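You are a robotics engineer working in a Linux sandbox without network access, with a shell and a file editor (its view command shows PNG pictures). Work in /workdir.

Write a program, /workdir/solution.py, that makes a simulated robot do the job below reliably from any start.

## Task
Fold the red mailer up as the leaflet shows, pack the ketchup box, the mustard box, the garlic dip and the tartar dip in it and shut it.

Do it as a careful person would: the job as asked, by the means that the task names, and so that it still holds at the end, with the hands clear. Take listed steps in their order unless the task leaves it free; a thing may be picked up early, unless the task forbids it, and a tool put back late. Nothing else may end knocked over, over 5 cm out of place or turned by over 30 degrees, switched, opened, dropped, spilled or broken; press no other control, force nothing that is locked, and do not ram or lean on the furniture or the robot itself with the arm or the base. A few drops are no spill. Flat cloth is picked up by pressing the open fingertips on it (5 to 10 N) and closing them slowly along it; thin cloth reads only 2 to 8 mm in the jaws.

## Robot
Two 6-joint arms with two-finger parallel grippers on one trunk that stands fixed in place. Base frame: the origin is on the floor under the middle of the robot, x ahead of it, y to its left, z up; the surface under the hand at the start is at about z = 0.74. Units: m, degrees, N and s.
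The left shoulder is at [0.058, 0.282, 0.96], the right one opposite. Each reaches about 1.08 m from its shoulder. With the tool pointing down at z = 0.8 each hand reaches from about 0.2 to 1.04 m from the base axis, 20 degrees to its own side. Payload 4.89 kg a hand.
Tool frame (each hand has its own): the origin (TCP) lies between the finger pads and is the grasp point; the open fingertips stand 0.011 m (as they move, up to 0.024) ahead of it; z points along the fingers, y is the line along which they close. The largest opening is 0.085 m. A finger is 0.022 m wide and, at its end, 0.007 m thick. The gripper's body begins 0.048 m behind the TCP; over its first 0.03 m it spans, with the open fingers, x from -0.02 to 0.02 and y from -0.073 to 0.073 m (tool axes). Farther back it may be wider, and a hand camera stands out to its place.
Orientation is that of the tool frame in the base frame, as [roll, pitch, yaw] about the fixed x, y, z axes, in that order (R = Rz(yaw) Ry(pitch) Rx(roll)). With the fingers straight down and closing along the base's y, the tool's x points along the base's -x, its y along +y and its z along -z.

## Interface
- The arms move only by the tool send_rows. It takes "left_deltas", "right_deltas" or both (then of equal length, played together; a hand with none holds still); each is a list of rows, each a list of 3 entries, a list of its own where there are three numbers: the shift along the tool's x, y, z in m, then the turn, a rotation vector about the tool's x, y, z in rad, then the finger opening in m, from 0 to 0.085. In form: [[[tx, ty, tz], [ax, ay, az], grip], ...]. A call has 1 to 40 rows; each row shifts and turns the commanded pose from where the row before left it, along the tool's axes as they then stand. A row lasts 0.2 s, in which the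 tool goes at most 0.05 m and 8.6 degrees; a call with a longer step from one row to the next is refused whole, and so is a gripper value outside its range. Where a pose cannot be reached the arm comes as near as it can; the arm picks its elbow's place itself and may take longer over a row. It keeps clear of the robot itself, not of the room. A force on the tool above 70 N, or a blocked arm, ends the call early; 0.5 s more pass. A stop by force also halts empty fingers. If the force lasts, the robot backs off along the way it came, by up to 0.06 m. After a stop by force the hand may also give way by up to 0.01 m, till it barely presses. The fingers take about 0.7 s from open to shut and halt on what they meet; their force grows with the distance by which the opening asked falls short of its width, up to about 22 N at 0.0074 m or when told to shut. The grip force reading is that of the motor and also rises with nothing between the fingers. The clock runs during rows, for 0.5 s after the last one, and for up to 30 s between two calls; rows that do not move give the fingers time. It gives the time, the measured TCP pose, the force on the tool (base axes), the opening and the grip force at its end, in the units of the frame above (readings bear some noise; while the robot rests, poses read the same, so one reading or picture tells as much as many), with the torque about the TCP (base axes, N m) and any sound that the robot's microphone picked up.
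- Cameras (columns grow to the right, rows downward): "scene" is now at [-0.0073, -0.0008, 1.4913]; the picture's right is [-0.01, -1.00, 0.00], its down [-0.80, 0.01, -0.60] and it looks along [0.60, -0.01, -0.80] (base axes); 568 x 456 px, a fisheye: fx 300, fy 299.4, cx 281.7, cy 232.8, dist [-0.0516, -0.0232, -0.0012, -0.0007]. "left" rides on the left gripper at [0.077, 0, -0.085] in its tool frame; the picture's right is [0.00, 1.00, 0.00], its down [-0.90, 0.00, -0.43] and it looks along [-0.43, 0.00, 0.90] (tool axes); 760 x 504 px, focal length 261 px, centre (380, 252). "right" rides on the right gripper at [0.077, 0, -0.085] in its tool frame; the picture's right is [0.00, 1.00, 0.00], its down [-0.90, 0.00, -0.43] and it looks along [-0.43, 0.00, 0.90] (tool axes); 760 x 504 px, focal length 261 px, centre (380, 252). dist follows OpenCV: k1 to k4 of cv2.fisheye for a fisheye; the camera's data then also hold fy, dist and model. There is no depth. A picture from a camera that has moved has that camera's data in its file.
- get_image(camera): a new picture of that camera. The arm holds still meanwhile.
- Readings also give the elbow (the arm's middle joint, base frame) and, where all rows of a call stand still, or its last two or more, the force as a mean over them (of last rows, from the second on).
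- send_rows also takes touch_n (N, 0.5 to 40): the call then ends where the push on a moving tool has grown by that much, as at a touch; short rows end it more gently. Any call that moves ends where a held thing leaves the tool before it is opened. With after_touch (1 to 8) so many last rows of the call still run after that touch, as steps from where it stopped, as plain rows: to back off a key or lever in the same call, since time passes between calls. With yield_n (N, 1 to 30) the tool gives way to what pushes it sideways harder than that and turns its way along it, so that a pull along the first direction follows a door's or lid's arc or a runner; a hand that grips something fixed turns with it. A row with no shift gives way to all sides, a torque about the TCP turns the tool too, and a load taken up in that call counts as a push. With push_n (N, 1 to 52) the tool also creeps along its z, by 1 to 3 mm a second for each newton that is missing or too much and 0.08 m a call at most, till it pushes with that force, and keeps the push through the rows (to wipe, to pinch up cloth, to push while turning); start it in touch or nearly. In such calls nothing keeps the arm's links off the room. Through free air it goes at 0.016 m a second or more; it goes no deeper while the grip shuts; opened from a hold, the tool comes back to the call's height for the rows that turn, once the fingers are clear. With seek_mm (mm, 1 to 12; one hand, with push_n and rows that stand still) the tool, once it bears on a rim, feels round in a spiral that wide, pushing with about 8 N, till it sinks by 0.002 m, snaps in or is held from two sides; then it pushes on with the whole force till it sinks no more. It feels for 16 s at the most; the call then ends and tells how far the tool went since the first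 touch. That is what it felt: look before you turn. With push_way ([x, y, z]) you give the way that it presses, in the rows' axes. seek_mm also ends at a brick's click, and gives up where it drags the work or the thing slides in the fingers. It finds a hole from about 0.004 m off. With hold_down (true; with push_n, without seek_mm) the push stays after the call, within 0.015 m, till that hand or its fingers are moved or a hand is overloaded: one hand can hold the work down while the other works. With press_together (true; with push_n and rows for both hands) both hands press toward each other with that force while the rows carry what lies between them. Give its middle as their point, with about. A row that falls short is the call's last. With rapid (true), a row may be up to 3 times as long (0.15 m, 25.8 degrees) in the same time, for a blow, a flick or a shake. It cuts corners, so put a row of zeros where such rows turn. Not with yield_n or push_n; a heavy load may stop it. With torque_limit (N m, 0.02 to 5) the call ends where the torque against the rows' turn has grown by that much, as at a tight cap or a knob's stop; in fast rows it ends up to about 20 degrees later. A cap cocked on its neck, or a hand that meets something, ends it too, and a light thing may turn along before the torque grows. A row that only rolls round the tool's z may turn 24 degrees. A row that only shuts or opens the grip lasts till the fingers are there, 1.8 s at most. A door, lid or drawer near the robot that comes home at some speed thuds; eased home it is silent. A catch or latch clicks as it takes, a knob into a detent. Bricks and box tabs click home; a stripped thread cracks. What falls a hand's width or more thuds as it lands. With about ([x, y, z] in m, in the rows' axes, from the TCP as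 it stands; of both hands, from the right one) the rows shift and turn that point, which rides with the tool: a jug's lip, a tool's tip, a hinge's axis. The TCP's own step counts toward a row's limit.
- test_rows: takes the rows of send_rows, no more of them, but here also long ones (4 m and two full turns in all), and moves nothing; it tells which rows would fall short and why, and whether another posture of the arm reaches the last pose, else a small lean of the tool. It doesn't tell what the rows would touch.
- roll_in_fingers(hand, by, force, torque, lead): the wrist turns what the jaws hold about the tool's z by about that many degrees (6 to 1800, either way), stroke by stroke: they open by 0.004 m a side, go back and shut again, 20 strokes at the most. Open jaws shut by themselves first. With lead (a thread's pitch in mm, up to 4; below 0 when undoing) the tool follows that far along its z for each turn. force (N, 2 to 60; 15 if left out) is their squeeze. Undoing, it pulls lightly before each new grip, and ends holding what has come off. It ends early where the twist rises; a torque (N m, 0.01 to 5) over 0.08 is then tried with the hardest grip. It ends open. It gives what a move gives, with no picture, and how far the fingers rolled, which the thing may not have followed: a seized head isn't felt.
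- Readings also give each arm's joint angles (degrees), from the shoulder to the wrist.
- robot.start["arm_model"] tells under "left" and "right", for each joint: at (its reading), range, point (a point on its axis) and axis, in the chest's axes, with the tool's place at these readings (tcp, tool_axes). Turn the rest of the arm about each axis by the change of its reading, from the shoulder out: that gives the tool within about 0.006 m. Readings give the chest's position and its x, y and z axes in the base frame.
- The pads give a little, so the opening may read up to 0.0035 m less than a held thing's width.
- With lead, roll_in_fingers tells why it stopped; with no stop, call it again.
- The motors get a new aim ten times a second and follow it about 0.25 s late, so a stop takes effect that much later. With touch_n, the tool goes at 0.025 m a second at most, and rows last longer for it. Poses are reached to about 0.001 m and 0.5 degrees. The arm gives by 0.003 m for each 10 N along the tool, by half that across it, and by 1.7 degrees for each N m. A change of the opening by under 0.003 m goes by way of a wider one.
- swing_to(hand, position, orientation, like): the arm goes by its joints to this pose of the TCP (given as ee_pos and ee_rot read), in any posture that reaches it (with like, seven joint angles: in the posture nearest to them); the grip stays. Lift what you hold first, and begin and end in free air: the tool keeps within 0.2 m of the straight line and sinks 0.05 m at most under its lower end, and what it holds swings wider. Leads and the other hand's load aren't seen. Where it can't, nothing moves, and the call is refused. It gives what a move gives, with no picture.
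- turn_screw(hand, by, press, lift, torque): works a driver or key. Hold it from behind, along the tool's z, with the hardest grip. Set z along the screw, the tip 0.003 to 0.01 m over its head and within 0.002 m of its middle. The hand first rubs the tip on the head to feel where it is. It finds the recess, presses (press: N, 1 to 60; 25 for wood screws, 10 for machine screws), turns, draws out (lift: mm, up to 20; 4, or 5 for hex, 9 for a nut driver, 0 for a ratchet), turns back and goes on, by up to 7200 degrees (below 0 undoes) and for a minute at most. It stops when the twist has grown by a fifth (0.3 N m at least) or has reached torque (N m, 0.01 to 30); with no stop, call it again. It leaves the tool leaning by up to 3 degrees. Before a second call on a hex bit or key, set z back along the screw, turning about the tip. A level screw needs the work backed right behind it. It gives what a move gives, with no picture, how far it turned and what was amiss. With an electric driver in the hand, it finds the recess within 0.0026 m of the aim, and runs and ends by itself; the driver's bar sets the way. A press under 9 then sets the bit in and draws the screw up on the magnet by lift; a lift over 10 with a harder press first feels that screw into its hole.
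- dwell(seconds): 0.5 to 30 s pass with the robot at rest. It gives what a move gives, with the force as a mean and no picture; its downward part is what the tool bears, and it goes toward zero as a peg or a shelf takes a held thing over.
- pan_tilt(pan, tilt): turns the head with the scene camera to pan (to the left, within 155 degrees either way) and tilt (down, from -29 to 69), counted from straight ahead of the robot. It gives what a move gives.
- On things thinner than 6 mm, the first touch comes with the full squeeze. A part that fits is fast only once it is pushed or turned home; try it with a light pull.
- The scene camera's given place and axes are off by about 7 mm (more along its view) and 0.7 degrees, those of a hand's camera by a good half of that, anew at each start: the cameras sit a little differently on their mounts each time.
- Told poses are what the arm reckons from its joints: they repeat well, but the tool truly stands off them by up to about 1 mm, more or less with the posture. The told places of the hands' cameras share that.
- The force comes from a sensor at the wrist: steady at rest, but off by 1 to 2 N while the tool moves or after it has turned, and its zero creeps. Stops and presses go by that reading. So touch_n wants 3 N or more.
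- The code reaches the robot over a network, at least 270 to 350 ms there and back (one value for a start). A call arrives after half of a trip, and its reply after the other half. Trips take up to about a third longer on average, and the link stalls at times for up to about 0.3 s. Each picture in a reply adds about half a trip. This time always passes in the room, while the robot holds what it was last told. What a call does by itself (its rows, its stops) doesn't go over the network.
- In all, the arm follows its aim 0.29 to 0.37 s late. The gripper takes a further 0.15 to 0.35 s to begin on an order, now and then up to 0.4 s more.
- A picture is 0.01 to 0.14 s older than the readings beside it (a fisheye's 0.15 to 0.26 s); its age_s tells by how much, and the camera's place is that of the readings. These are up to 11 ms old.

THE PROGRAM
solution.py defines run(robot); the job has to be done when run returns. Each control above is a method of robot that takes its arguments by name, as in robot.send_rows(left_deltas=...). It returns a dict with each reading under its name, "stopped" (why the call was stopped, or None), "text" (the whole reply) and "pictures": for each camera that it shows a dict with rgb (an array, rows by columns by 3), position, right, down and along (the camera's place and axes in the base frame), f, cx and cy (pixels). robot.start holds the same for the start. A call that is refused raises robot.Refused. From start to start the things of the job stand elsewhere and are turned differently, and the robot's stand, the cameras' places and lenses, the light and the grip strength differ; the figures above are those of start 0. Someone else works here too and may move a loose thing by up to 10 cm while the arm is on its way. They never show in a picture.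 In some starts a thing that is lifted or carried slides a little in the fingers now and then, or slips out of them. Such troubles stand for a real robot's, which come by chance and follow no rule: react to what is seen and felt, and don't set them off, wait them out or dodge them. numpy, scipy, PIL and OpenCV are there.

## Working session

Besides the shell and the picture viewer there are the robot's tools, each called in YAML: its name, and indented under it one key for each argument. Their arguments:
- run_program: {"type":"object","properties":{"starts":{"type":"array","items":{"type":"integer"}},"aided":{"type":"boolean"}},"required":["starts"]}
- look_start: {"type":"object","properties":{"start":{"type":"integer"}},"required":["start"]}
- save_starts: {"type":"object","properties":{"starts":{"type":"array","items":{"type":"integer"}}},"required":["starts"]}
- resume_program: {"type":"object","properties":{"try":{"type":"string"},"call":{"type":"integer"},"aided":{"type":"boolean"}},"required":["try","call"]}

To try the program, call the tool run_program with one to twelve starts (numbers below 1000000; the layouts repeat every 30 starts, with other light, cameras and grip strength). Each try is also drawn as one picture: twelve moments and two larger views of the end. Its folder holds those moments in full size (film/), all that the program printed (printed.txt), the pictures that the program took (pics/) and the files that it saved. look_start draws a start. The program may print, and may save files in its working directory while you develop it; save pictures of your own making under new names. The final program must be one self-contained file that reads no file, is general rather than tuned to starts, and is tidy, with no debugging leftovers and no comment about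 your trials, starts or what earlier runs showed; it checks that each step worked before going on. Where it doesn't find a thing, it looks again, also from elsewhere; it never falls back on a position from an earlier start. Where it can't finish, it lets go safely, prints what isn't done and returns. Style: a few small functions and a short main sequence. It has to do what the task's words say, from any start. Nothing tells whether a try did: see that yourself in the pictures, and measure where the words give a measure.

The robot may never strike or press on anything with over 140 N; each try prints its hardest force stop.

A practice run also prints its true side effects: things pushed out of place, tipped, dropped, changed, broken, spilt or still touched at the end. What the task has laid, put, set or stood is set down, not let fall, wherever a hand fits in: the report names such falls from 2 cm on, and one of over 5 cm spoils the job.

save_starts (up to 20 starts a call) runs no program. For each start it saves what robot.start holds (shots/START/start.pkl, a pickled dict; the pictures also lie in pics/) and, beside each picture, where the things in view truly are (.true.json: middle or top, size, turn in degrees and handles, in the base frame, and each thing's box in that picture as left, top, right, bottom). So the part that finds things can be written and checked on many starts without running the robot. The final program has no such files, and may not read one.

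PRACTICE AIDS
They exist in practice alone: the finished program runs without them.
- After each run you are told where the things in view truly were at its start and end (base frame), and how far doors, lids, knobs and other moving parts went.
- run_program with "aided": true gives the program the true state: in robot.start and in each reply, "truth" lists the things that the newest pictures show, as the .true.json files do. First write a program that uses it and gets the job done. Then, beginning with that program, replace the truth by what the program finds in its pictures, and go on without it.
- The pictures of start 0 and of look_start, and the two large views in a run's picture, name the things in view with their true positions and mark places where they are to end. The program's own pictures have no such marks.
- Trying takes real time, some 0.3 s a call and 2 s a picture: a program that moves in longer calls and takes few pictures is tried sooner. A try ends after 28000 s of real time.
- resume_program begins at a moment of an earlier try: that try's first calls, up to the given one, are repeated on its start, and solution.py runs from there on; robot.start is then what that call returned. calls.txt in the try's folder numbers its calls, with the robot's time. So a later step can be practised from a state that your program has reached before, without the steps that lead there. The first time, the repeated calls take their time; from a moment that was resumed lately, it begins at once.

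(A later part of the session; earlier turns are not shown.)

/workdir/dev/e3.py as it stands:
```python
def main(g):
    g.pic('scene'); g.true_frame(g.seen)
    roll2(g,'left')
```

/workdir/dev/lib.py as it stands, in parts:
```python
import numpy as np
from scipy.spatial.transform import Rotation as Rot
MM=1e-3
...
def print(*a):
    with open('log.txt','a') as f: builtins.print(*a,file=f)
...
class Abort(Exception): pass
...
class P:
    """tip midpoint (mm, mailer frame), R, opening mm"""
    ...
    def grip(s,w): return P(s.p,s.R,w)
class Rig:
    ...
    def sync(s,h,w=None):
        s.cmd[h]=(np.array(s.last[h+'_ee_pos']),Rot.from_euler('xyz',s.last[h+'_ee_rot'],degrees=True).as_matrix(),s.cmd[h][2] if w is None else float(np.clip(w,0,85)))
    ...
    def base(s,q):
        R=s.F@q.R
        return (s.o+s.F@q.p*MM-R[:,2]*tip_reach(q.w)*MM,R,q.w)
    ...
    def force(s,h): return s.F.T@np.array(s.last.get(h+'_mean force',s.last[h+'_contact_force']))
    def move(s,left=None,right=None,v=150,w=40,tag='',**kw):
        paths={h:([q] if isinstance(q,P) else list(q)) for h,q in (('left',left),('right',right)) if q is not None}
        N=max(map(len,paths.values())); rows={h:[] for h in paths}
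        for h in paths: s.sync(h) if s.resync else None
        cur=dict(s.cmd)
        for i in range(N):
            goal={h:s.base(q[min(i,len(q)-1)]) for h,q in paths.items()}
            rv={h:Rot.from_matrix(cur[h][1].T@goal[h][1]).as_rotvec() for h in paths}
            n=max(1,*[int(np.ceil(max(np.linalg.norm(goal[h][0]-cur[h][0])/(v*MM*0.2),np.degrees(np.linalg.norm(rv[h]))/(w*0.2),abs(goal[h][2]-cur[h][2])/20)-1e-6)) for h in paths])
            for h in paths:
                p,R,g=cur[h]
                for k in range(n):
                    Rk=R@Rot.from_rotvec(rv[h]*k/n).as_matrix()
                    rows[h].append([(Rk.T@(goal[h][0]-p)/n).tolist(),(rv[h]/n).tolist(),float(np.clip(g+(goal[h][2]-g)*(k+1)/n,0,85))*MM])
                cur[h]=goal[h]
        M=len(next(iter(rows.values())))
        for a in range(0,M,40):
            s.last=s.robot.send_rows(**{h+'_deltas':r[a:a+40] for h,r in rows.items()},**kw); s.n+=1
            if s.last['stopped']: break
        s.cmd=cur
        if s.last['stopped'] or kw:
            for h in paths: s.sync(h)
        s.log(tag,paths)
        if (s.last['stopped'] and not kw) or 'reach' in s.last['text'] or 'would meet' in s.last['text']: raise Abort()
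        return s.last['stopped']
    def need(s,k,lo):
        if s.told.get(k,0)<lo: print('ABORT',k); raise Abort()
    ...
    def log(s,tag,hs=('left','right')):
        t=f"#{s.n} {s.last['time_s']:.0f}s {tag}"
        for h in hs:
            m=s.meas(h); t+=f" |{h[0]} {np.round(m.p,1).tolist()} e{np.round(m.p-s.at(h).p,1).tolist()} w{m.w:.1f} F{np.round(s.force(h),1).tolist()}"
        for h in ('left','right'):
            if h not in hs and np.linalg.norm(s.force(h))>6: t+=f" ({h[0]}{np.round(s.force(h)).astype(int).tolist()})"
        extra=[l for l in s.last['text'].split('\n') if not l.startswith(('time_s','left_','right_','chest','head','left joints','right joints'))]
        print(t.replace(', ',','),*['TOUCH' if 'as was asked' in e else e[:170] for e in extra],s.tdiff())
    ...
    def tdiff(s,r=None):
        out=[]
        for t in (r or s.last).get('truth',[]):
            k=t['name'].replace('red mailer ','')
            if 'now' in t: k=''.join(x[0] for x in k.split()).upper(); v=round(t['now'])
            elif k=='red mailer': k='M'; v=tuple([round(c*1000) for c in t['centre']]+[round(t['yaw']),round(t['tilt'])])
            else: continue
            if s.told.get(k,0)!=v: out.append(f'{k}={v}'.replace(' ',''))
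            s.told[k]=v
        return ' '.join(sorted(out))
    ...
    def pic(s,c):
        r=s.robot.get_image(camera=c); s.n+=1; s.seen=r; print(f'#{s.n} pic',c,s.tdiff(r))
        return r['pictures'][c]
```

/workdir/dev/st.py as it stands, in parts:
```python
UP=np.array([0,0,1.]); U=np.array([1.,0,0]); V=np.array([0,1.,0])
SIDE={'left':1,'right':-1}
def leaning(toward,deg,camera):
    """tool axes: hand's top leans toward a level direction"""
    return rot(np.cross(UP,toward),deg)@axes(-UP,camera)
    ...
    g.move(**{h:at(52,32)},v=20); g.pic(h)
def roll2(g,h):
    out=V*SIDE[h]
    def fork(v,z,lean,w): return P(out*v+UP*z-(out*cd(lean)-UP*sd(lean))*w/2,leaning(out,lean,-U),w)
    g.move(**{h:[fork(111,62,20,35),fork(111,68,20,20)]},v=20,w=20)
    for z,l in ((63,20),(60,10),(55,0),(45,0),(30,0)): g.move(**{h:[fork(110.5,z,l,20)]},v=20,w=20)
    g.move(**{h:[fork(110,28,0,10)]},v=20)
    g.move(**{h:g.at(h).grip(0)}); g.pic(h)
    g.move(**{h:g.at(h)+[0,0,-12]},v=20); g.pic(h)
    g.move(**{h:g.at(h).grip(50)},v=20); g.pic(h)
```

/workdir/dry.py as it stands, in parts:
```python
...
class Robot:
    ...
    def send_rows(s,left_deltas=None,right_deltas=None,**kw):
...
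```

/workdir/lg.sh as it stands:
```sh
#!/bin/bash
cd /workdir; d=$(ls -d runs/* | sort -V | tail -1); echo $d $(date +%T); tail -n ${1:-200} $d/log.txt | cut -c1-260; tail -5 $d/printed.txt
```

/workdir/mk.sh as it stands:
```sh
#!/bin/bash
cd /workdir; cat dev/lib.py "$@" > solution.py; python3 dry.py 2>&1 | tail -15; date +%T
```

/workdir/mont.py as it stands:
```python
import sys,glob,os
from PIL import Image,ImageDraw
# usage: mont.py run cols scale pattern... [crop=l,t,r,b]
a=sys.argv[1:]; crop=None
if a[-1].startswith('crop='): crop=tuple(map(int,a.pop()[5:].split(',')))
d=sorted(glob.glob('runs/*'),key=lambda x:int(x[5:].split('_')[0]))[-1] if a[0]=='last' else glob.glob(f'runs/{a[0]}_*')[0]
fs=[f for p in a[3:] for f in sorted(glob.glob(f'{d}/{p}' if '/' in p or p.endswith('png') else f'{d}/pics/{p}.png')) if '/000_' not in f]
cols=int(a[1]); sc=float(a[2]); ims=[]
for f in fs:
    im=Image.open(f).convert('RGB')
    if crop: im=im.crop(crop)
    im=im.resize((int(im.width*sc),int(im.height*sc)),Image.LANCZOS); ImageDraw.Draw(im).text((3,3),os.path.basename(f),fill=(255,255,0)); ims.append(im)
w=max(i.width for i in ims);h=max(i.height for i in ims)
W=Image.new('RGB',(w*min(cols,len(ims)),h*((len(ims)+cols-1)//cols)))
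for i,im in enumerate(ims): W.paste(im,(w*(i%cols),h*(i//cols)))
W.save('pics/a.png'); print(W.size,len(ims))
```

```bash
cd /workdir; python3 - <<'E'
s=open('dev/lib.py').read()
a=s.index("    def move(s,"); b=s.index("    def need(")
s=s[:a]+'''    def move(s,left=None,right=None,v=150,w=40,tag=''):
        paths={h:([q] if isinstance(q,P) else list(q)) for h,q in (('left',left),('right',right)) if q is not None}
        cur=dict(s.cmd); poses=[]
        for i in range(max(map(len,paths.values()))):
            goal={**cur,**{h:s.base(q[min(i,len(q)-1)]) for h,q in paths.items()}}
            rv={h:Rot.from_matrix(cur[h][1].T@goal[h][1]).as_rotvec() for h in cur}
            n=max(1,*[int(np.ceil(max(np.linalg.norm(goal[h][0]-cur[h][0])/(v*MM*0.2),np.degrees(np.linalg.norm(rv[h]))/(w*0.2),abs(goal[h][2]-cur[h][2])/20)-1e-6)) for h in paths])
            for t in np.arange(1,n+1)/n:
                poses.append({h:(p+(goal[h][0]-p)*t,R@Rot.from_rotvec(rv[h]*t).as_matrix(),g+(goal[h][2]-g)*t) for h,(p,R,g) in cur.items()})
            cur=goal
        hands=list(paths)
        while poses:
            part=[s.cmd]+poses[:40]
            rows={h+'_deltas':[[(a[h][1].T@(b[h][0]-a[h][0])).tolist(),Rot.from_matrix(a[h][1].T@b[h][1]).as_rotvec().tolist(),float(np.clip(b[h][2],0,85))*MM] for a,b in zip(part,part[1:])] for h in hands}
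            s.last=s.robot.send_rows(**rows); s.n+=1
            stop=s.last['stopped']
            if stop and 'held thing left' in stop:
                k=int(re.search(r'row (\\d+)',stop).group(1)); tag+=f' [slip{k}]'
                for h in cur: s.sync(h)
                poses=poses[k-1:]; hands=list(cur)
                if tag.count('slip')>8: break
                continue
            s.cmd=dict(part[-1]); poses=poses[40:]
            if stop or 'reach' in s.last['text']: break
        s.log(tag,paths)
        if s.last['stopped'] or 'reach' in s.last['text']: raise Abort()
'''+s[b:]
s=s.replace("import numpy as np","import re\nimport numpy as np",1)
open('dev/lib.py','w').write(s)
E
./mk.sh dev/st.py dev/e3.py
```

```text
dry 9 ok: calls 15 time 29
23:04:28
```

resume_program:
  try: "runs/030_start9"
  call: 103
  aided: true

```text
start 9: the program ran to its end; ended at 259 s after 15 calls; force stops 0; side effects: sampler right front ear is still touched; sampler right back ear is still touched; sampler left inner is still touched; picture: runs/032_start9/film.png
truly, at the start (base frame, m): red mailer middle [0.483, 0.184, 0.741], turned -85.0 degrees; ketchup box middle [0.513, -0.283, 0.758], turned 139.0 degrees; red mailer inside top [0.487, 0.184, 0.743], turned -85.0 degrees; mustard box middle [0.576, -0.226, 0.758], turned 139.0 degrees; garlic dip middle [0.613, -0.373, 0.758], turned 49.0 degrees; tartar dip middle [0.668, -0.31, 0.758], turned 49.0 degrees; red mailer back wall middle [0.584, 0.192, 0.741], turned to -0.0 degrees (shut 90.0, open 0.0); red mailer right back ear middle [0.594, 0.058, 0.741], turned to 0.0 degrees (shut 90.0, open 0.0); red mailer right outer wall middle [0.495, 0.041, 0.741], turned to 0.0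 degrees (shut 90.0, open 0.0); red mailer right wall top middle [0.498, 0.003, 0.741], turned to 0.0 degrees (shut 90.0, open 0.0); red mailer lid middle [0.683, 0.201, 0.741], turned to 0.0 degrees (shut 90.0, open 0.0); red mailer right lid wing middle [0.694, 0.078, 0.741], turned to 0.0 degrees (shut 90.0, open 0.0); red mailer right inner wall middle [0.501, -0.034, 0.741], turned to 0.0 degrees (shut 90.0, open 0.0); red mailer front wall middle [0.383, 0.175, 0.741], turned to 0.0 degrees (shut 90.0, open 0.0); red mailer right front ear middle [0.395, 0.041, 0.741], turned to -0.0 degrees (shut 90.0, open 0.0); red mailer left back ear middle [0.571, 0.327, 0.741], turned to 0.0 degrees (shut 90.0, open 0.0)
truly, at the end (base frame, m): red mailer middle [0.486, 0.187, 0.741], turned -84.0 degrees; ketchup box middle [0.513, -0.283, 0.758], turned 139.0 degrees; red mailer inside top [0.49, 0.187, 0.743], turned -84.0 degrees; mustard box middle [0.576, -0.226, 0.758], turned 139.0 degrees; garlic dip middle [0.613, -0.373, 0.758], turned 49.0 degrees; tartar dip middle [0.668, -0.31, 0.758], turned 49.0 degrees; red mailer left outer wall middle [0.474, 0.295, 0.776], turned to 89.0 degrees (shut 90.0, open 0.0); red mailer left inner wall middle [0.476, 0.278, 0.784], turned to 114.0 degrees (shut 90.0, open 0.0); red mailer left front ear middle [0.439, 0.287, 0.774], turned to 89.6 degrees (shut 90.0, open 0.0); red mailer left wall top middle [0.475, 0.293, 0.813], turned to 43.9 degrees (shut 90.0, open 0.0); red mailer right back ear middle [0.532, 0.082, 0.774], turned to 82.0 degrees (shut 90.0, open 0.0); red mailer right front ear middle [0.461, 0.074, 0.774], turned to 81.9 degrees (shut 90.0, open 0.0); red mailer right outer wall middle [0.5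, 0.044, 0.742], turned to 0.2 degrees (shut 90.0, open 0.0); red mailer right lid wing middle [0.585, 0.073, 0.873], turned to 0.3 degrees (shut 90.0, open 0.0); red mailer right wall top middle [0.504, 0.007, 0.742], turned to -0.0 degrees (shut 90.0, open 0.0); red mailer back wall middle [0.551, 0.193, 0.776], turned to 91.3 degrees (shut 90.0, open 0.0)
truly, parts that move: red mailer back wall turns from 90 (shut) to 0 (open) degrees: -0 at the start, -0 to 91.3 on the way, 91.3 at the end; red mailer right back ear turns from 90 (shut) to 0 (open) degrees: 0 at the start, 0 to 83.6 on the way, 82 at the end; red mailer right outer wall turns from 90 (shut) to 0 (open) degrees: 0 at the start, 0 to 0.5 on the way, 0.2 at the end; red mailer right wall top turns from 90 (shut) to 0 (open) degrees: 0 at the start, 0 to 0 on the way, -0 at the end; red mailer lid turns from 90 (shut) to 0 (open) degrees: 0 at the start, 0 to 0 on the way, 0 at the end; red mailer right lid wing turns from 90 (shut) to 0 (open) degrees: 0 at the start, 0 to 0.3 on the way, 0.3 at the end; red mailer right inner wall turns from 90 (shut) to 0 (open) degrees: 0 at the start, 0 to 0 on the way, 0 at the end; red mailer front wall turns from 90 (shut) to 0 (open) degrees: 0 at the start, 0 to 0 on the way, 0 at the end
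```

```bash
cd /workdir; ./lg.sh; python3 mont.py last 4 0.9 '*left' '../030_start9/pics/*right.png' crop=170,100,590,504
```

```text
runs/032_start9 23:06:05
#1 pic scene LBE=90 LFE=90 LIW=85 LOW=89 LWT=11 M=(486,185,741,-84,0) RBE=83 RFE=83
#2 239s  |l [-0.1,101.4,71.5] e[-0.1,-0.2,0.1] w20.5 F[-0.5,0.7,1.7] (r[-2,-2,7]) LIW=94 LOW=88 LWT=7 M=(486,184,741,-84,0) RBE=84
#4 243s  [slip2] |l [0.1,100.6,66.9] e[0.1,-0.5,0.5] w19.6 F[0.3,1.0,3.7] (r[-2,-1,6]) LIW=105 LOW=89 LWT=10 RBE=83
#5 244s  |l [0.4,100.8,62.0] e[0.4,0.2,0.3] w19.6 F[-0.1,0.2,3.8] (r[-3,-1,6]) LIW=121 LOW=88
#6 246s  |l [0.6,100.1,55.7] e[0.6,-0.4,0.7] w19.6 F[1.3,1.0,2.9] (r[-2,-1,6]) LIW=134 LOW=89 LWT=9
#7 248s  |l [0.4,99.5,46.5] e[0.4,-1.0,1.5] w20.0 F[0.9,-2.8,5.5] (r[-2,-2,6]) LIW=140 LOW=90 LWT=12 M=(486,185,741,-84,0)
#8 249s  |l [0.6,99.8,32.2] e[0.6,-0.7,2.2] w20.9 F[1.0,-2.3,8.8] (r[-2,-1,7]) LIW=134 LWT=27 M=(486,186,741,-84,0)
#9 252s  |l [0.7,104.9,28.2] e[0.7,-0.1,0.2] w13.2 F[-0.2,1.2,3.0] (r[-3,-1,8]) LIW=126 LWT=48 M=(486,187,741,-84,0) RBE=82 RFE=82
#10 253s  |l [0.6,106.5,27.9] e[0.6,1.5,-0.1] w9.9 F[0.6,3.2,3.0] (r[-3,-2,9]) LIW=124 LWT=54
#11 pic left LWT=55
#12 256s  |l [0.7,106.6,26.0] e[0.7,1.6,10.0] w9.2 F[-3.4,5.1,30.9] (r[-2,-1,9]) LIW=121 LWT=59
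#13 pic left LIW=120
#14 258s  |l [-0.3,105.0,15.6] e[-0.3,-0.0,-0.4] w50.4 F[0.5,-0.0,0.5] (r[-2,-2,9]) LIW=114 LOW=89 LWT=44
#15 pic left 
(1512, 726) 5
```

```bash
cd /workdir; python3 - <<'E'
s=open('dev/st.py').read()
a=s.index('def roll2')
s=s[:a]+'''def roll2(g,h):
    out=V*SIDE[h]; R=leaning(-U,22,-U)
    def at(z,w): return P(out*(110.3-max(w,10)/2)+U*20+UP*z,R,w)
    g.move(**{h:[at(36,20),at(30,14)]},v=30,w=20)
    for z in (24,20,17,14,11,8):
        g.move(**{h:at(z,14)},v=20)
        if g.force(h)[2]>25: break
    g.pic(h)
    g.move(**{h:at(z,0)},v=20); g.pic(h)
    g.move(**{h:at(z-5,0)},v=20)
    g.move(**{h:at(z-5,0).grip(20)},v=20); g.pic(h)
    g.move(**{h:at(40,0).grip(60)},v=20); g.pic(h)
'''
open('dev/st.py','w').write(s)
E
./mk.sh dev/st.py dev/e3.py
```

```text
dry 9 ok: calls 17 time 26
23:06:30
```

resume_program:
  try: "runs/032_start9"
  call: 110
  aided: true

```text
start 9: the program ran to its end; ended at 269 s after 16 calls; force stops 0; side effects: sampler right front ear is still touched; sampler right back ear is still touched; sampler left inner is still touched; picture: runs/033_start9/film.png
truly, at the start (base frame, m): red mailer middle [0.483, 0.184, 0.741], turned -85.0 degrees; ketchup box middle [0.513, -0.283, 0.758], turned 139.0 degrees; red mailer inside top [0.487, 0.184, 0.743], turned -85.0 degrees; mustard box middle [0.576, -0.226, 0.758], turned 139.0 degrees; garlic dip middle [0.613, -0.373, 0.758], turned 49.0 degrees; tartar dip middle [0.668, -0.31, 0.758], turned 49.0 degrees; red mailer back wall middle [0.584, 0.192, 0.741], turned to -0.0 degrees (shut 90.0, open 0.0); red mailer right back ear middle [0.594, 0.058, 0.741], turned to 0.0 degrees (shut 90.0, open 0.0); red mailer right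 outer wall middle [0.495, 0.041, 0.741], turned to 0.0 degrees (shut 90.0, open 0.0); red mailer right wall top middle [0.498, 0.003, 0.741], turned to 0.0 degrees (shut 90.0, open 0.0); red mailer lid middle [0.683, 0.201, 0.741], turned to 0.0 degrees (shut 90.0, open 0.0); red mailer right lid wing middle [0.694, 0.078, 0.741], turned to 0.0 degrees (shut 90.0, open 0.0); red mailer right inner wall middle [0.501, -0.034, 0.741], turned to 0.0 degrees (shut 90.0, open 0.0); red mailer front wall middle [0.383, 0.175, 0.741], turned to 0.0 degrees (shut 90.0, open 0.0); red mailer right front ear middle [0.395, 0.041, 0.741], turned to -0.0 degrees (shut 90.0, open 0.0); red mailer left back ear middle [0.571, 0.327, 0.741], turned to 0.0 degrees (shut 90.0, open 0.0)
truly, at the end (base frame, m): red mailer middle [0.49, 0.188, 0.741], turned -86.0 degrees; ketchup box middle [0.513, -0.283, 0.758], turned 139.0 degrees; red mailer inside top [0.494, 0.188, 0.743], turned -86.0 degrees; mustard box middle [0.576, -0.226, 0.758], turned 139.0 degrees; garlic dip middle [0.613, -0.373, 0.758], turned 49.0 degrees; tartar dip middle [0.668, -0.31, 0.758], turned 49.0 degrees; red mailer left inner wall middle [0.485, 0.274, 0.788], turned to 100.4 degrees (shut 90.0, open 0.0); red mailer left wall top middle [0.483, 0.297, 0.813], turned to 44.9 degrees (shut 90.0, open 0.0); red mailer left outer wall middle [0.483, 0.298, 0.776], turned to 87.3 degrees (shut 90.0, open 0.0); red mailer left front ear middle [0.448, 0.29, 0.774], turned to 89.5 degrees (shut 90.0, open 0.0); red mailer right front ear middle [0.462, 0.076, 0.774], turned to 81.1 degrees (shut 90.0, open 0.0); red mailer right back ear middle [0.534, 0.081, 0.774], turned to 81.6 degrees (shut 90.0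, open 0.0); red mailer right outer wall middle [0.5, 0.045, 0.742], turned to 0.2 degrees (shut 90.0, open 0.0); red mailer right lid wing middle [0.585, 0.071, 0.873], turned to 0.3 degrees (shut 90.0, open 0.0); red mailer right wall top middle [0.502, 0.007, 0.742], turned to -0.0 degrees (shut 90.0, open 0.0); red mailer left lid wing middle [0.569, 0.316, 0.873], turned to 0.2 degrees (shut 90.0, open 0.0)
truly, parts that move: red mailer back wall turns from 90 (shut) to 0 (open) degrees: -0 at the start, -0 to -0 on the way, -0 at the end; red mailer right back ear turns from 90 (shut) to 0 (open) degrees: 0 at the start, 0 to 83.6 on the way, 81.6 at the end; red mailer right outer wall turns from 90 (shut) to 0 (open) degrees: 0 at the start, 0 to 0.5 on the way, 0.2 at the end; red mailer right wall top turns from 90 (shut) to 0 (open) degrees: 0 at the start, 0 to 0 on the way, -0 at the end; red mailer lid turns from 90 (shut) to 0 (open) degrees: 0 at the start, 0 to 0 on the way, 0 at the end; red mailer right lid wing turns from 90 (shut) to 0 (open) degrees: 0 at the start, 0 to 0.3 on the way, 0.3 at the end; red mailer right inner wall turns from 90 (shut) to 0 (open) degrees: 0 at the start, 0 to 0 on the way, 0 at the end; red mailer front wall turns from 90 (shut) to 0 (open) degrees: 0 at the start, 0 to 0 on the way, 0 at the end
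```

```bash
cd /workdir; ./lg.sh; python3 mont.py last 4 0.9 '*left' crop=170,100,590,504
```

```text
runs/033_start9 23:08:46
#1 pic scene LBE=90 LFE=90 LIW=140 LOW=90 LWT=12 M=(486,185,741,-84,0) RBE=83 RFE=83
#2 251s  |l [18.9,104.3,30.8] e[-1.1,1.0,0.8] w15.2 F[-0.7,-0.4,9.9] (r[-2,-1,10]) LIW=127 LWT=44 M=(492,188,741,-87,0) RBE=82 RFE=81
#3 253s  |l [19.1,104.1,24.5] e[-0.9,0.8,0.5] w15.6 F[1.3,-1.6,6.7] (r[-2,-2,10]) LIW=126 LWT=46
#4 254s  |l [19.0,104.2,20.1] e[-1.0,0.9,0.1] w15.2 F[1.3,-0.4,6.0] (r[-2,-2,10]) LIW=125 LWT=47
#5 255s  |l [19.1,104.2,17.0] e[-0.9,0.9,-0.0] w15.2 F[1.6,-0.3,6.3] (r[-2,-2,9]) LWT=49
#6 256s  |l [18.9,104.4,13.6] e[-1.1,1.1,-0.4] w15.2 F[0.9,0.4,6.5] (r[-2,-1,10]) LIW=124 LWT=50
#7 257s  |l [19.0,104.7,13.0] e[-1.0,1.4,2.0] w14.7 F[1.4,0.5,10.1] (r[-2,-1,10]) LWT=51
#8 258s  |l [18.8,104.7,12.1] e[-1.2,1.4,4.1] w14.7 F[-2.0,0.2,19.7] (r[-2,-1,9]) LIW=123
#9 pic left 
#10 261s  |l [18.6,107.2,11.6] e[-1.4,1.9,3.6] w9.9 F[-1.9,4.3,22.3] (r[-2,-2,9]) LIW=122 LWT=58
#11 pic left LIW=121
#12 263s  |l [19.0,106.6,10.7] e[-1.0,1.3,7.7] w9.9 F[-4.9,-2.7,46.7] (r[-1,-1,6]) LIW=119 LWT=61 M=(491,188,741,-87,0)
#13 266s  |l [18.9,106.4,10.6] e[-1.1,1.1,7.6] w20.5 F[-2.6,3.0,28.7] (r[-2,-1,8]) LIW=109 LWT=66 M=(490,188,741,-86,0)
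#14 pic left LIW=108
#15 269s  |l [19.4,106.1,37.4] e[-0.6,0.8,-2.6] w60.1 F[1.0,-0.7,0.6] (r[-2,-2,9]) LIW=100 LOW=87 LWT=45
#16 pic left 
(1512, 363) 4
```

```bash
cd /workdir; python3 - <<'E'
s=open('dev/st.py').read()
a=s.index('def roll2')
s=s[:a]+'''def roll2(g,h):
    g.pic('right')
    for i in range(3): g.move(**{h:g.at(h)+[0,0,-3]},v=20)
    g.pic('right')
    g.move(**{h:g.at(h).grip(14)},v=20)
    g.move(**{h:g.at(h).grip(0)},v=20); g.pic('right')
    g.move(**{h:g.at(h).grip(20)+[0,0,8]},v=20)
    g.move(**{h:g.at(h).grip(60)+[0,0,40]},v=20); g.pic('right')
'''
open('dev/st.py','w').write(s)
E
./mk.sh dev/st.py dev/e3.py
```

```text
dry 9 ok: calls 12 time 13
23:08:59
```

resume_program:
  try: "runs/033_start9"
  call: 123
  aided: true

```text
start 9: the program ran to its end; ended at 280 s after 12 calls; force stops 0; side effects: sampler right front ear is still touched; sampler right back ear is still touched; sampler left inner is still touched; picture: runs/034_start9/film.png
truly, at the start (base frame, m): red mailer middle [0.483, 0.184, 0.741], turned -85.0 degrees; ketchup box middle [0.513, -0.283, 0.758], turned 139.0 degrees; red mailer inside top [0.487, 0.184, 0.743], turned -85.0 degrees; mustard box middle [0.576, -0.226, 0.758], turned 139.0 degrees; garlic dip middle [0.613, -0.373, 0.758], turned 49.0 degrees; tartar dip middle [0.668, -0.31, 0.758], turned 49.0 degrees; red mailer back wall middle [0.584, 0.192, 0.741], turned to -0.0 degrees (shut 90.0, open 0.0); red mailer right back ear middle [0.594, 0.058, 0.741], turned to 0.0 degrees (shut 90.0, open 0.0); red mailer right outer wall middle [0.495, 0.041, 0.741], turned to 0.0 degrees (shut 90.0, open 0.0); red mailer right wall top middle [0.498, 0.003, 0.741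], turned to 0.0 degrees (shut 90.0, open 0.0); red mailer lid middle [0.683, 0.201, 0.741], turned to 0.0 degrees (shut 90.0, open 0.0); red mailer right lid wing middle [0.694, 0.078, 0.741], turned to 0.0 degrees (shut 90.0, open 0.0); red mailer right inner wall middle [0.501, -0.034, 0.741], turned to 0.0 degrees (shut 90.0, open 0.0); red mailer front wall middle [0.383, 0.175, 0.741], turned to 0.0 degrees (shut 90.0, open 0.0); red mailer right front ear middle [0.395, 0.041, 0.741], turned to -0.0 degrees (shut 90.0, open 0.0); red mailer left back ear middle [0.571, 0.327, 0.741], turned to 0.0 degrees (shut 90.0, open 0.0)
truly, at the end (base frame, m): red mailer middle [0.491, 0.188, 0.741], turned -86.0 degrees; ketchup box middle [0.513, -0.283, 0.758], turned 139.0 degrees; red mailer inside top [0.494, 0.188, 0.743], turned -86.0 degrees; mustard box middle [0.576, -0.226, 0.758], turned 139.0 degrees; garlic dip middle [0.613, -0.373, 0.758], turned 49.0 degrees; tartar dip middle [0.668, -0.31, 0.758], turned 49.0 degrees; red mailer left wall top middle [0.483, 0.296, 0.813], turned to 48.4 degrees (shut 90.0, open 0.0); red mailer left inner wall middle [0.485, 0.273, 0.789], turned to 95.2 degrees (shut 90.0, open 0.0); red mailer left outer wall middle [0.483, 0.297, 0.776], turned to 87.2 degrees (shut 90.0, open 0.0); red mailer left front ear middle [0.448, 0.29, 0.774], turned to 89.5 degrees (shut 90.0, open 0.0); red mailer right front ear middle [0.462, 0.076, 0.774], turned to 81.3 degrees (shut 90.0, open 0.0); red mailer right back ear middle [0.533, 0.081, 0.774], turned to 82.0 degrees (shut 90.0, open 0.0); red mailer right outer wall middle [0.5, 0.045, 0.742], turned to 0.2 degrees (shut 90.0, open 0.0); red mailer right lid wing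 middle [0.585, 0.07, 0.873], turned to 0.3 degrees (shut 90.0, open 0.0); red mailer right wall top middle [0.502, 0.007, 0.742], turned to -0.0 degrees (shut 90.0, open 0.0); red mailer left lid wing middle [0.57, 0.316, 0.873], turned to 0.2 degrees (shut 90.0, open 0.0)
truly, parts that move: red mailer back wall turns from 90 (shut) to 0 (open) degrees: -0 at the start, -0 to 91.2 on the way, 91.2 at the end; red mailer right back ear turns from 90 (shut) to 0 (open) degrees: 0 at the start, 0 to 83 on the way, 82 at the end; red mailer right outer wall turns from 90 (shut) to 0 (open) degrees: 0 at the start, 0 to 0.2 on the way, 0.2 at the end; red mailer right wall top turns from 90 (shut) to 0 (open) degrees: 0 at the start, 0 to 0 on the way, -0 at the end; red mailer lid turns from 90 (shut) to 0 (open) degrees: 0 at the start, 0 to 0 on the way, 0 at the end; red mailer right lid wing turns from 90 (shut) to 0 (open) degrees: 0 at the start, 0 to 0.3 on the way, 0.3 at the end; red mailer right inner wall turns from 90 (shut) to 0 (open) degrees: 0 at the start, 0 to 0 on the way, 0 at the end; red mailer front wall turns from 90 (shut) to 0 (open) degrees: 0 at the start, 0 to 91.3 on the way, 91.3 at the end
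```

```bash
cd /workdir; ./lg.sh; python3 mont.py last 2 1.3 '*right' crop=170,200,590,504
```

```text
runs/034_start9 23:11:04
#1 pic scene BW=91 LFE=90 LIW=108 LOW=90 LWT=66 M=(490,188,741,-86,0) RBE=82 RFE=81
#2 pic right 
#3 268s  |l [11.3,104.6,10.1] e[0.1,0.3,12.3] w20.5 F[-2.7,1.3,32.7] (r[-2,-2,8]) LIW=107 LWT=68
#4 269s  |l [11.1,104.4,10.0] e[-0.1,0.1,15.1] w20.5 F[-4.1,4.8,41.7] (r[-2,-2,8]) LIW=105 LWT=69
#5 270s  |l [11.1,104.5,9.7] e[-0.1,0.2,17.8] w20.5 F[-3.3,2.1,49.6] (r[-2,-1,8]) LIW=104 LWT=70 M=(491,188,741,-86,0) RBE=81
#6 pic right LWT=71
#7 272s  |l [10.9,103.3,9.4] e[-0.3,-1.0,17.6] w16.7 F[-2.1,4.2,49.5] (r[-2,-1,8]) 
#8 274s  |l [11.0,104.2,9.4] e[-0.2,-0.1,17.5] w10.8 F[-7.4,0.2,52.2] (r[-2,-1,8]) LIW=110 LWT=69
#9 pic right LWT=70 M=(490,187,741,-86,0) RBE=82
#10 276s  |l [11.5,104.6,10.0] e[0.3,0.3,10.1] w20.0 F[-1.6,1.7,29.1] (r[-3,-2,9]) LIW=109
#11 279s  |l [11.7,103.8,40.3] e[0.5,-0.5,0.4] w60.1 F[1.2,-1.1,1.5] (r[-3,-1,9]) LIW=95 LOW=87 LWT=48 M=(491,188,741,-86,0)
#12 pic right 
(1092, 790) 4
```

View /workdir/pics/a.png

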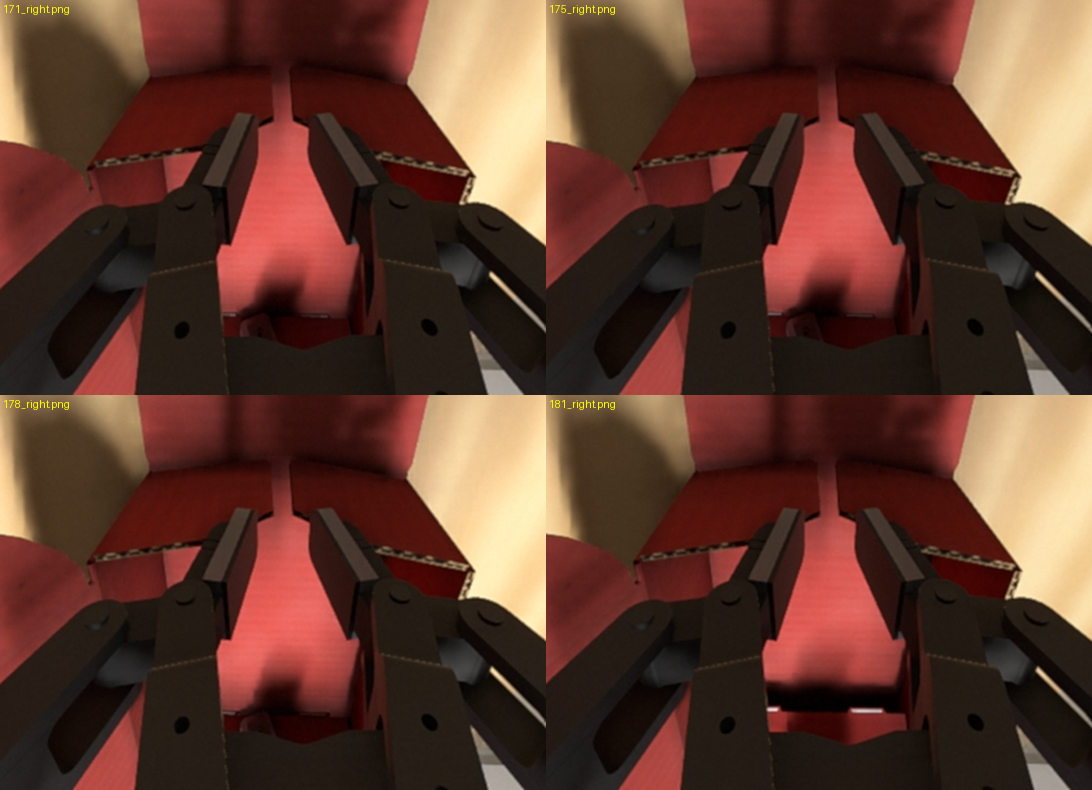

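```bash
cd /workdir; ls runs/034_start9/pics | tail -5; python3 - <<'E'
import json,glob
for f in ['shots/9/pics/000_scene.true.json']:
    for t in json.load(open(f))['things']:
        if 'right' in t['name'] or 'front' in t['name'] or 'lid' in t['name']: print(t)
E
python3 - <<'E'
from PIL import Image
import glob
fs=sorted(glob.glob('/workdir/runs/034_start9/pics/1[7-9]*right.png'))
W=Image.new('RGB',(1400,2*350))
for i,f in enumerate(fs[-4:]): W.paste(Image.open(f).crop((310,410,450,480)).resize((700,350),Image.LANCZOS).point(lambda v:min(255,int(v*1.6))),(700*(i%2),350*(i//2)))
W.save('/workdir/pics/a.png')
E
```

```text
175_right.png
178_right.json
178_right.png
181_right.json
181_right.png
{'name': 'red mailer right back ear', 'centre': [0.594, 0.058, 0.741], 'handles': [[0.592, 0.033, 0.741]], 'moves': 'turns', 'axis': [-1.0, -0.08, 0.0], 'pivot': [0.593, 0.088, 0.741], 'now': 0.0, 'shut_open': [90.0, 0.0], 'box': [258, 237, 277, 253]}
{'name': 'red mailer right outer wall', 'centre': [0.495, 0.041, 0.741], 'moves': 'turns', 'axis': [-1.0, -0.08, 0.0], 'pivot': [0.492, 0.076, 0.741], 'now': 0.0, 'shut_open': [90.0, 0.0], 'box': [259, 251, 286, 290]}
{'name': 'red mailer right wall top', 'centre': [0.498, 0.003, 0.741], 'moves': 'turns', 'axis': [-1.0, -0.08, 0.0], 'pivot': [0.498, 0.007, 0.741], 'now': 0.0, 'shut_open': [90.0, 0.0], 'box': [282, 253, 287, 287]}
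{'name': 'red mailer lid', 'centre': [0.683, 0.201, 0.741], 'moves': 'turns', 'axis': [0.08, -1.0, 0.0], 'pivot': [0.618, 0.195, 0.741], 'now': 0.0, 'shut_open': [90.0, 0.0], 'box': [198, 209, 255, 240]}
{'name': 'red mailer right lid wing', 'centre': [0.694, 0.078, 0.741], 'handles': [[0.71, 0.054, 0.741]], 'moves': 'turns', 'axis': [-1.0, -0.08, 0.0], 'pivot': [0.689, 0.104, 0.741], 'now': 0.0, 'shut_open': [90.0, 0.0], 'box': [255, 210, 272, 236]}
{'name': 'red mailer right inner wall', 'centre': [0.501, -0.034, 0.741], 'handles': [[0.504, -0.06, 0.741]], 'moves': 'turns', 'axis': [-1.0, -0.08, 0.0], 'pivot': [0.499, 0.0, 0.741], 'now': 0.0, 'shut_open': [90.0, 0.0], 'box': [283, 251, 310, 287]}
{'name': 'red mailer front wall', 'centre': [0.383, 0.175, 0.741], 'moves': 'turns', 'axis': [-0.08, 1.0, 0.0], 'pivot': [0.417, 0.178, 0.741], 'now': 0.0, 'shut_open': [90.0, 0.0], 'box': [186, 287, 261, 317]}
{'name': 'red mailer right front ear', 'centre': [0.395, 0.041, 0.741], 'handles': [[0.401, 0.017, 0.741]], 'moves': 'turns', 'axis': [-1.0, -0.08, 0.0], 'pivot': [0.39, 0.071, 0.741], 'now': -0.0, 'shut_open': [90.0, 0.0], 'box': [259, 289, 283, 310]}
```

View /workdir/pics/a.png

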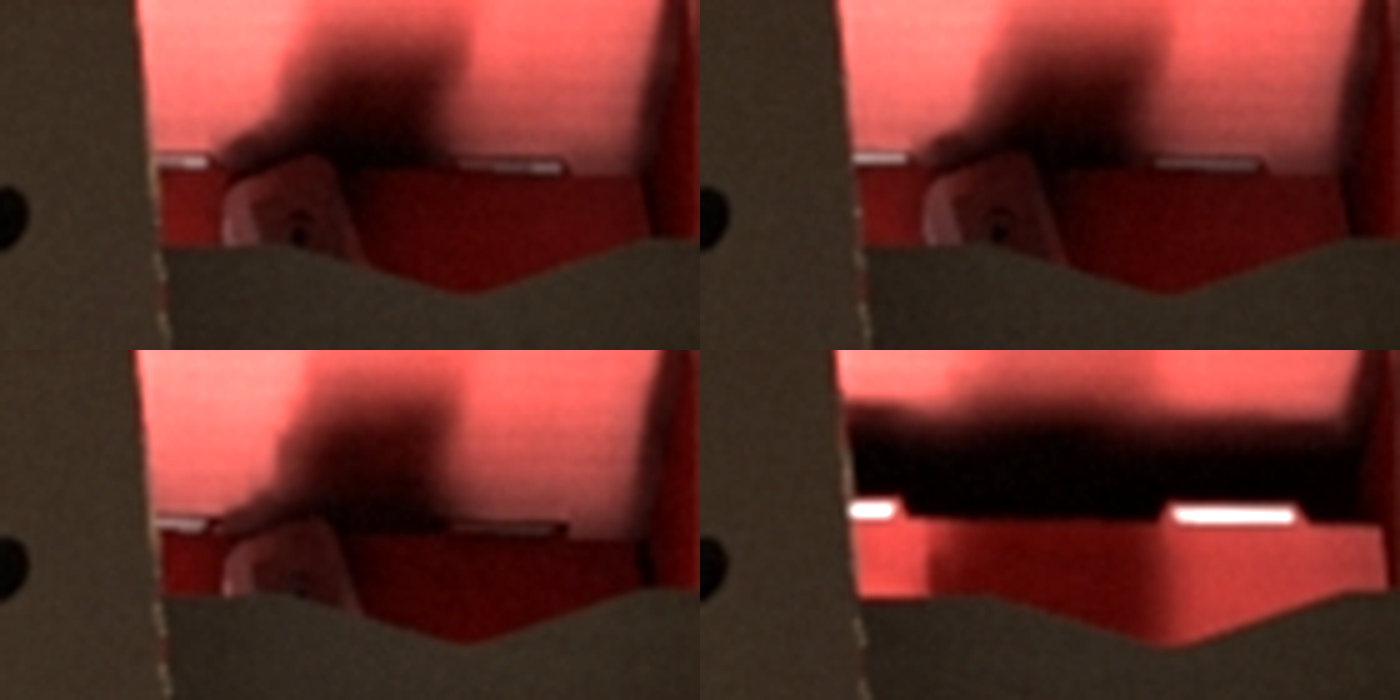

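```bash
cd /workdir; python3 - <<'E'
s=open('dev/st.py').read()
a=s.index('def roll2')
s=s[:a]+'''def roll2(g,h):
    q=g.at(h)
    for dz,w in ((8,14),(8,8),(0,8),(-7,8),(-7,4),(5,4),(-7,4),(-7,0),(5,0),(-9,0),(-9,9),(-9,13)):
        g.move(**{h:q.grip(w)+[0,0,dz]},v=20); 
    g.pic('right')
    g.move(**{h:q.grip(20)+[0,0,12]},v=20)
    g.move(**{h:g.at(h).grip(60)+[0,0,30]},v=20); g.pic('right')
'''
open('dev/st.py','w').write(s)
s=open('dev/lib.py').read()
s=s.replace("v=round(t['now'])","v=round(t['now'],1 if k[1:] in('WT',) else None)")
open('dev/lib.py','w').write(s)
E
./mk.sh dev/st.py dev/e3.py
```

```text
dry 9 ok: calls 17 time 22
23:11:35
```

resume_program:
  try: "runs/033_start9"
  call: 123
  aided: true

```text
start 9: the program ran to its end; ended at 295 s after 17 calls; force stops 0; side effects: sampler right front ear is still touched; sampler right back ear is still touched; sampler left inner is still touched; picture: runs/035_start9/film.png
truly, at the start (base frame, m): red mailer middle [0.483, 0.184, 0.741], turned -85.0 degrees; ketchup box middle [0.513, -0.283, 0.758], turned 139.0 degrees; red mailer inside top [0.487, 0.184, 0.743], turned -85.0 degrees; mustard box middle [0.576, -0.226, 0.758], turned 139.0 degrees; garlic dip middle [0.613, -0.373, 0.758], turned 49.0 degrees; tartar dip middle [0.668, -0.31, 0.758], turned 49.0 degrees; red mailer back wall middle [0.584, 0.192, 0.741], turned to -0.0 degrees (shut 90.0, open 0.0); red mailer right back ear middle [0.594, 0.058, 0.741], turned to 0.0 degrees (shut 90.0, open 0.0); red mailer right outer wall middle [0.495, 0.041, 0.741], turned to 0.0 degrees (shut 90.0, open 0.0); red mailer right wall top middle [0.498, 0.003, 0.741], turned to 0.0 degrees (shut 90.0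, open 0.0); red mailer lid middle [0.683, 0.201, 0.741], turned to 0.0 degrees (shut 90.0, open 0.0); red mailer right lid wing middle [0.694, 0.078, 0.741], turned to 0.0 degrees (shut 90.0, open 0.0); red mailer right inner wall middle [0.501, -0.034, 0.741], turned to 0.0 degrees (shut 90.0, open 0.0); red mailer front wall middle [0.383, 0.175, 0.741], turned to 0.0 degrees (shut 90.0, open 0.0); red mailer right front ear middle [0.395, 0.041, 0.741], turned to -0.0 degrees (shut 90.0, open 0.0); red mailer left back ear middle [0.571, 0.327, 0.741], turned to 0.0 degrees (shut 90.0, open 0.0)
truly, at the end (base frame, m): red mailer middle [0.49, 0.187, 0.741], turned -85.0 degrees; ketchup box middle [0.513, -0.283, 0.758], turned 139.0 degrees; red mailer inside top [0.494, 0.187, 0.743], turned -85.0 degrees; mustard box middle [0.576, -0.226, 0.758], turned 139.0 degrees; garlic dip middle [0.613, -0.373, 0.758], turned 49.0 degrees; tartar dip middle [0.668, -0.31, 0.758], turned 49.0 degrees; red mailer left wall top middle [0.481, 0.296, 0.813], turned to 47.7 degrees (shut 90.0, open 0.0); red mailer left inner wall middle [0.483, 0.272, 0.79], turned to 94.1 degrees (shut 90.0, open 0.0); red mailer left outer wall middle [0.481, 0.297, 0.776], turned to 86.7 degrees (shut 90.0, open 0.0); red mailer left front ear middle [0.446, 0.289, 0.774], turned to 89.5 degrees (shut 90.0, open 0.0); red mailer right front ear middle [0.463, 0.075, 0.774], turned to 81.1 degrees (shut 90.0, open 0.0); red mailer right back ear middle [0.534, 0.082, 0.774], turned to 84.6 degrees (shut 90.0, open 0.0); red mailer right outer wall middle [0.501, 0.044, 0.742], turned to 0.2 degrees (shut 90.0, open 0.0); red mailer right wall top middle [0.505, 0.007, 0.742], turned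 to -0.0 degrees (shut 90.0, open 0.0); red mailer right lid wing middle [0.587, 0.071, 0.873], turned to 0.3 degrees (shut 90.0, open 0.0); red mailer left lid wing middle [0.567, 0.317, 0.873], turned to 0.2 degrees (shut 90.0, open 0.0)
truly, parts that move: red mailer back wall turns from 90 (shut) to 0 (open) degrees: -0 at the start, -0 to 91.2 on the way, 91.2 at the end; red mailer right back ear turns from 90 (shut) to 0 (open) degrees: 0 at the start, 0 to 85 on the way, 84.6 at the end; red mailer right outer wall turns from 90 (shut) to 0 (open) degrees: 0 at the start, 0 to 0.3 on the way, 0.2 at the end; red mailer right wall top turns from 90 (shut) to 0 (open) degrees: 0 at the start, 0 to 0 on the way, -0 at the end; red mailer lid turns from 90 (shut) to 0 (open) degrees: 0 at the start, 0 to 0 on the way, 0 at the end; red mailer right lid wing turns from 90 (shut) to 0 (open) degrees: 0 at the start, 0 to 0.3 on the way, 0.3 at the end; red mailer right inner wall turns from 90 (shut) to 0 (open) degrees: 0 at the start, 0 to 0 on the way, 0 at the end; red mailer front wall turns from 90 (shut) to 0 (open) degrees: 0 at the start, 0 to 0 on the way, 0 at the end
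```

```bash
cd /workdir; ./lg.sh
```

```text
runs/035_start9 23:13:37
#1 pic scene BW=91 LFE=90 LIW=108 LOW=90 LWT=66.1 M=(490,188,741,-86,0) RBE=82 RFE=81
#2 268s  |l [11.3,104.6,11.1] e[0.1,0.3,2.2] w14.3 F[1.2,4.0,6.2] (r[-3,-2,9]) LIW=111 LWT=66.4
#3 270s  |l [11.3,104.4,11.1] e[0.1,0.1,2.2] w9.9 F[-0.1,3.0,7.8] (r[-3,-2,9]) LIW=114 LWT=66.1 M=(490,187,741,-86,0)
#4 271s  |l [11.4,104.4,10.6] e[0.2,0.1,9.7] w9.9 F[0.9,0.8,23.7] (r[-2,-2,9]) LIW=113 LWT=66.6
#5 272s  |l [11.3,104.5,9.8] e[0.1,0.2,16.0] w9.9 F[-1.2,1.6,46.3] (r[-2,-1,8]) LIW=112 LWT=68.4
#6 274s  |l [11.0,104.5,9.4] e[-0.2,0.3,15.5] w9.9 F[-2.6,3.1,44.0] (r[-2,-1,9]) LIW=110 LWT=69.5
#7 276s  |l [11.5,103.4,9.8] e[0.3,-0.9,4.0] w9.7 F[-2.5,1.0,27.6] (r[-2,0,7]) LIW=111 LWT=69.1 M=(491,186,742,-86,0) RBE=83 RFE=82
#8 277s  |l [11.1,103.8,9.2] e[-0.1,-0.5,15.4] w9.7 F[0.2,-2.4,53.9] (r[-4,-2,10]) LWT=69.2 M=(491,187,742,-86,0) RBE=84
#9 278s  |l [11.2,104.1,9.4] e[-0.0,-0.2,15.5] w9.7 F[-3.8,-1.0,47.7] (r[-2,-1,9]) LIW=110 LWT=69.9 M=(491,187,741,-86,0)
#10 280s  |l [11.5,103.7,9.9] e[0.3,-0.6,4.1] w9.7 F[0.7,1.7,16.2] (r[-2,-1,8]) LIW=111 LWT=69.5 M=(491,186,742,-86,0) RBE=85
#11 282s  |l [10.8,103.5,9.2] e[-0.4,-0.8,17.4] w9.7 F[4.1,7.0,49.1] (r[-2,-1,10]) LIW=110 LWT=69.8 M=(490,186,741,-86,0)
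#12 284s  |l [10.1,103.7,9.1] e[-1.1,-0.6,17.3] w10.8 F[-0.9,2.8,51.4] (r[-2,-1,9]) LWT=69.4 M=(490,187,741,-85,0) RBE=84 RFE=81
#13 287s  |l [9.7,104.2,10.7] e[-1.5,-0.1,18.8] w13.6 F[-0.4,-0.6,3.8] (r[-3,-2,10]) LIW=113 LWT=65.3 RBE=85
#14 pic right 
#15 291s  |l [11.4,104.3,12.0] e[0.2,-0.0,-0.9] w19.6 F[0.3,-0.9,0.7] (r[-2,-2,10]) LIW=112 LWT=62.6 RBE=84
#16 294s  |l [12.3,103.2,42.5] e[1.1,-1.1,-0.3] w60.5 F[1.6,-0.8,0.7] (r[-2,-2,10]) LIW=94 LOW=87 LWT=47.7 RBE=85
#17 pic right 
```

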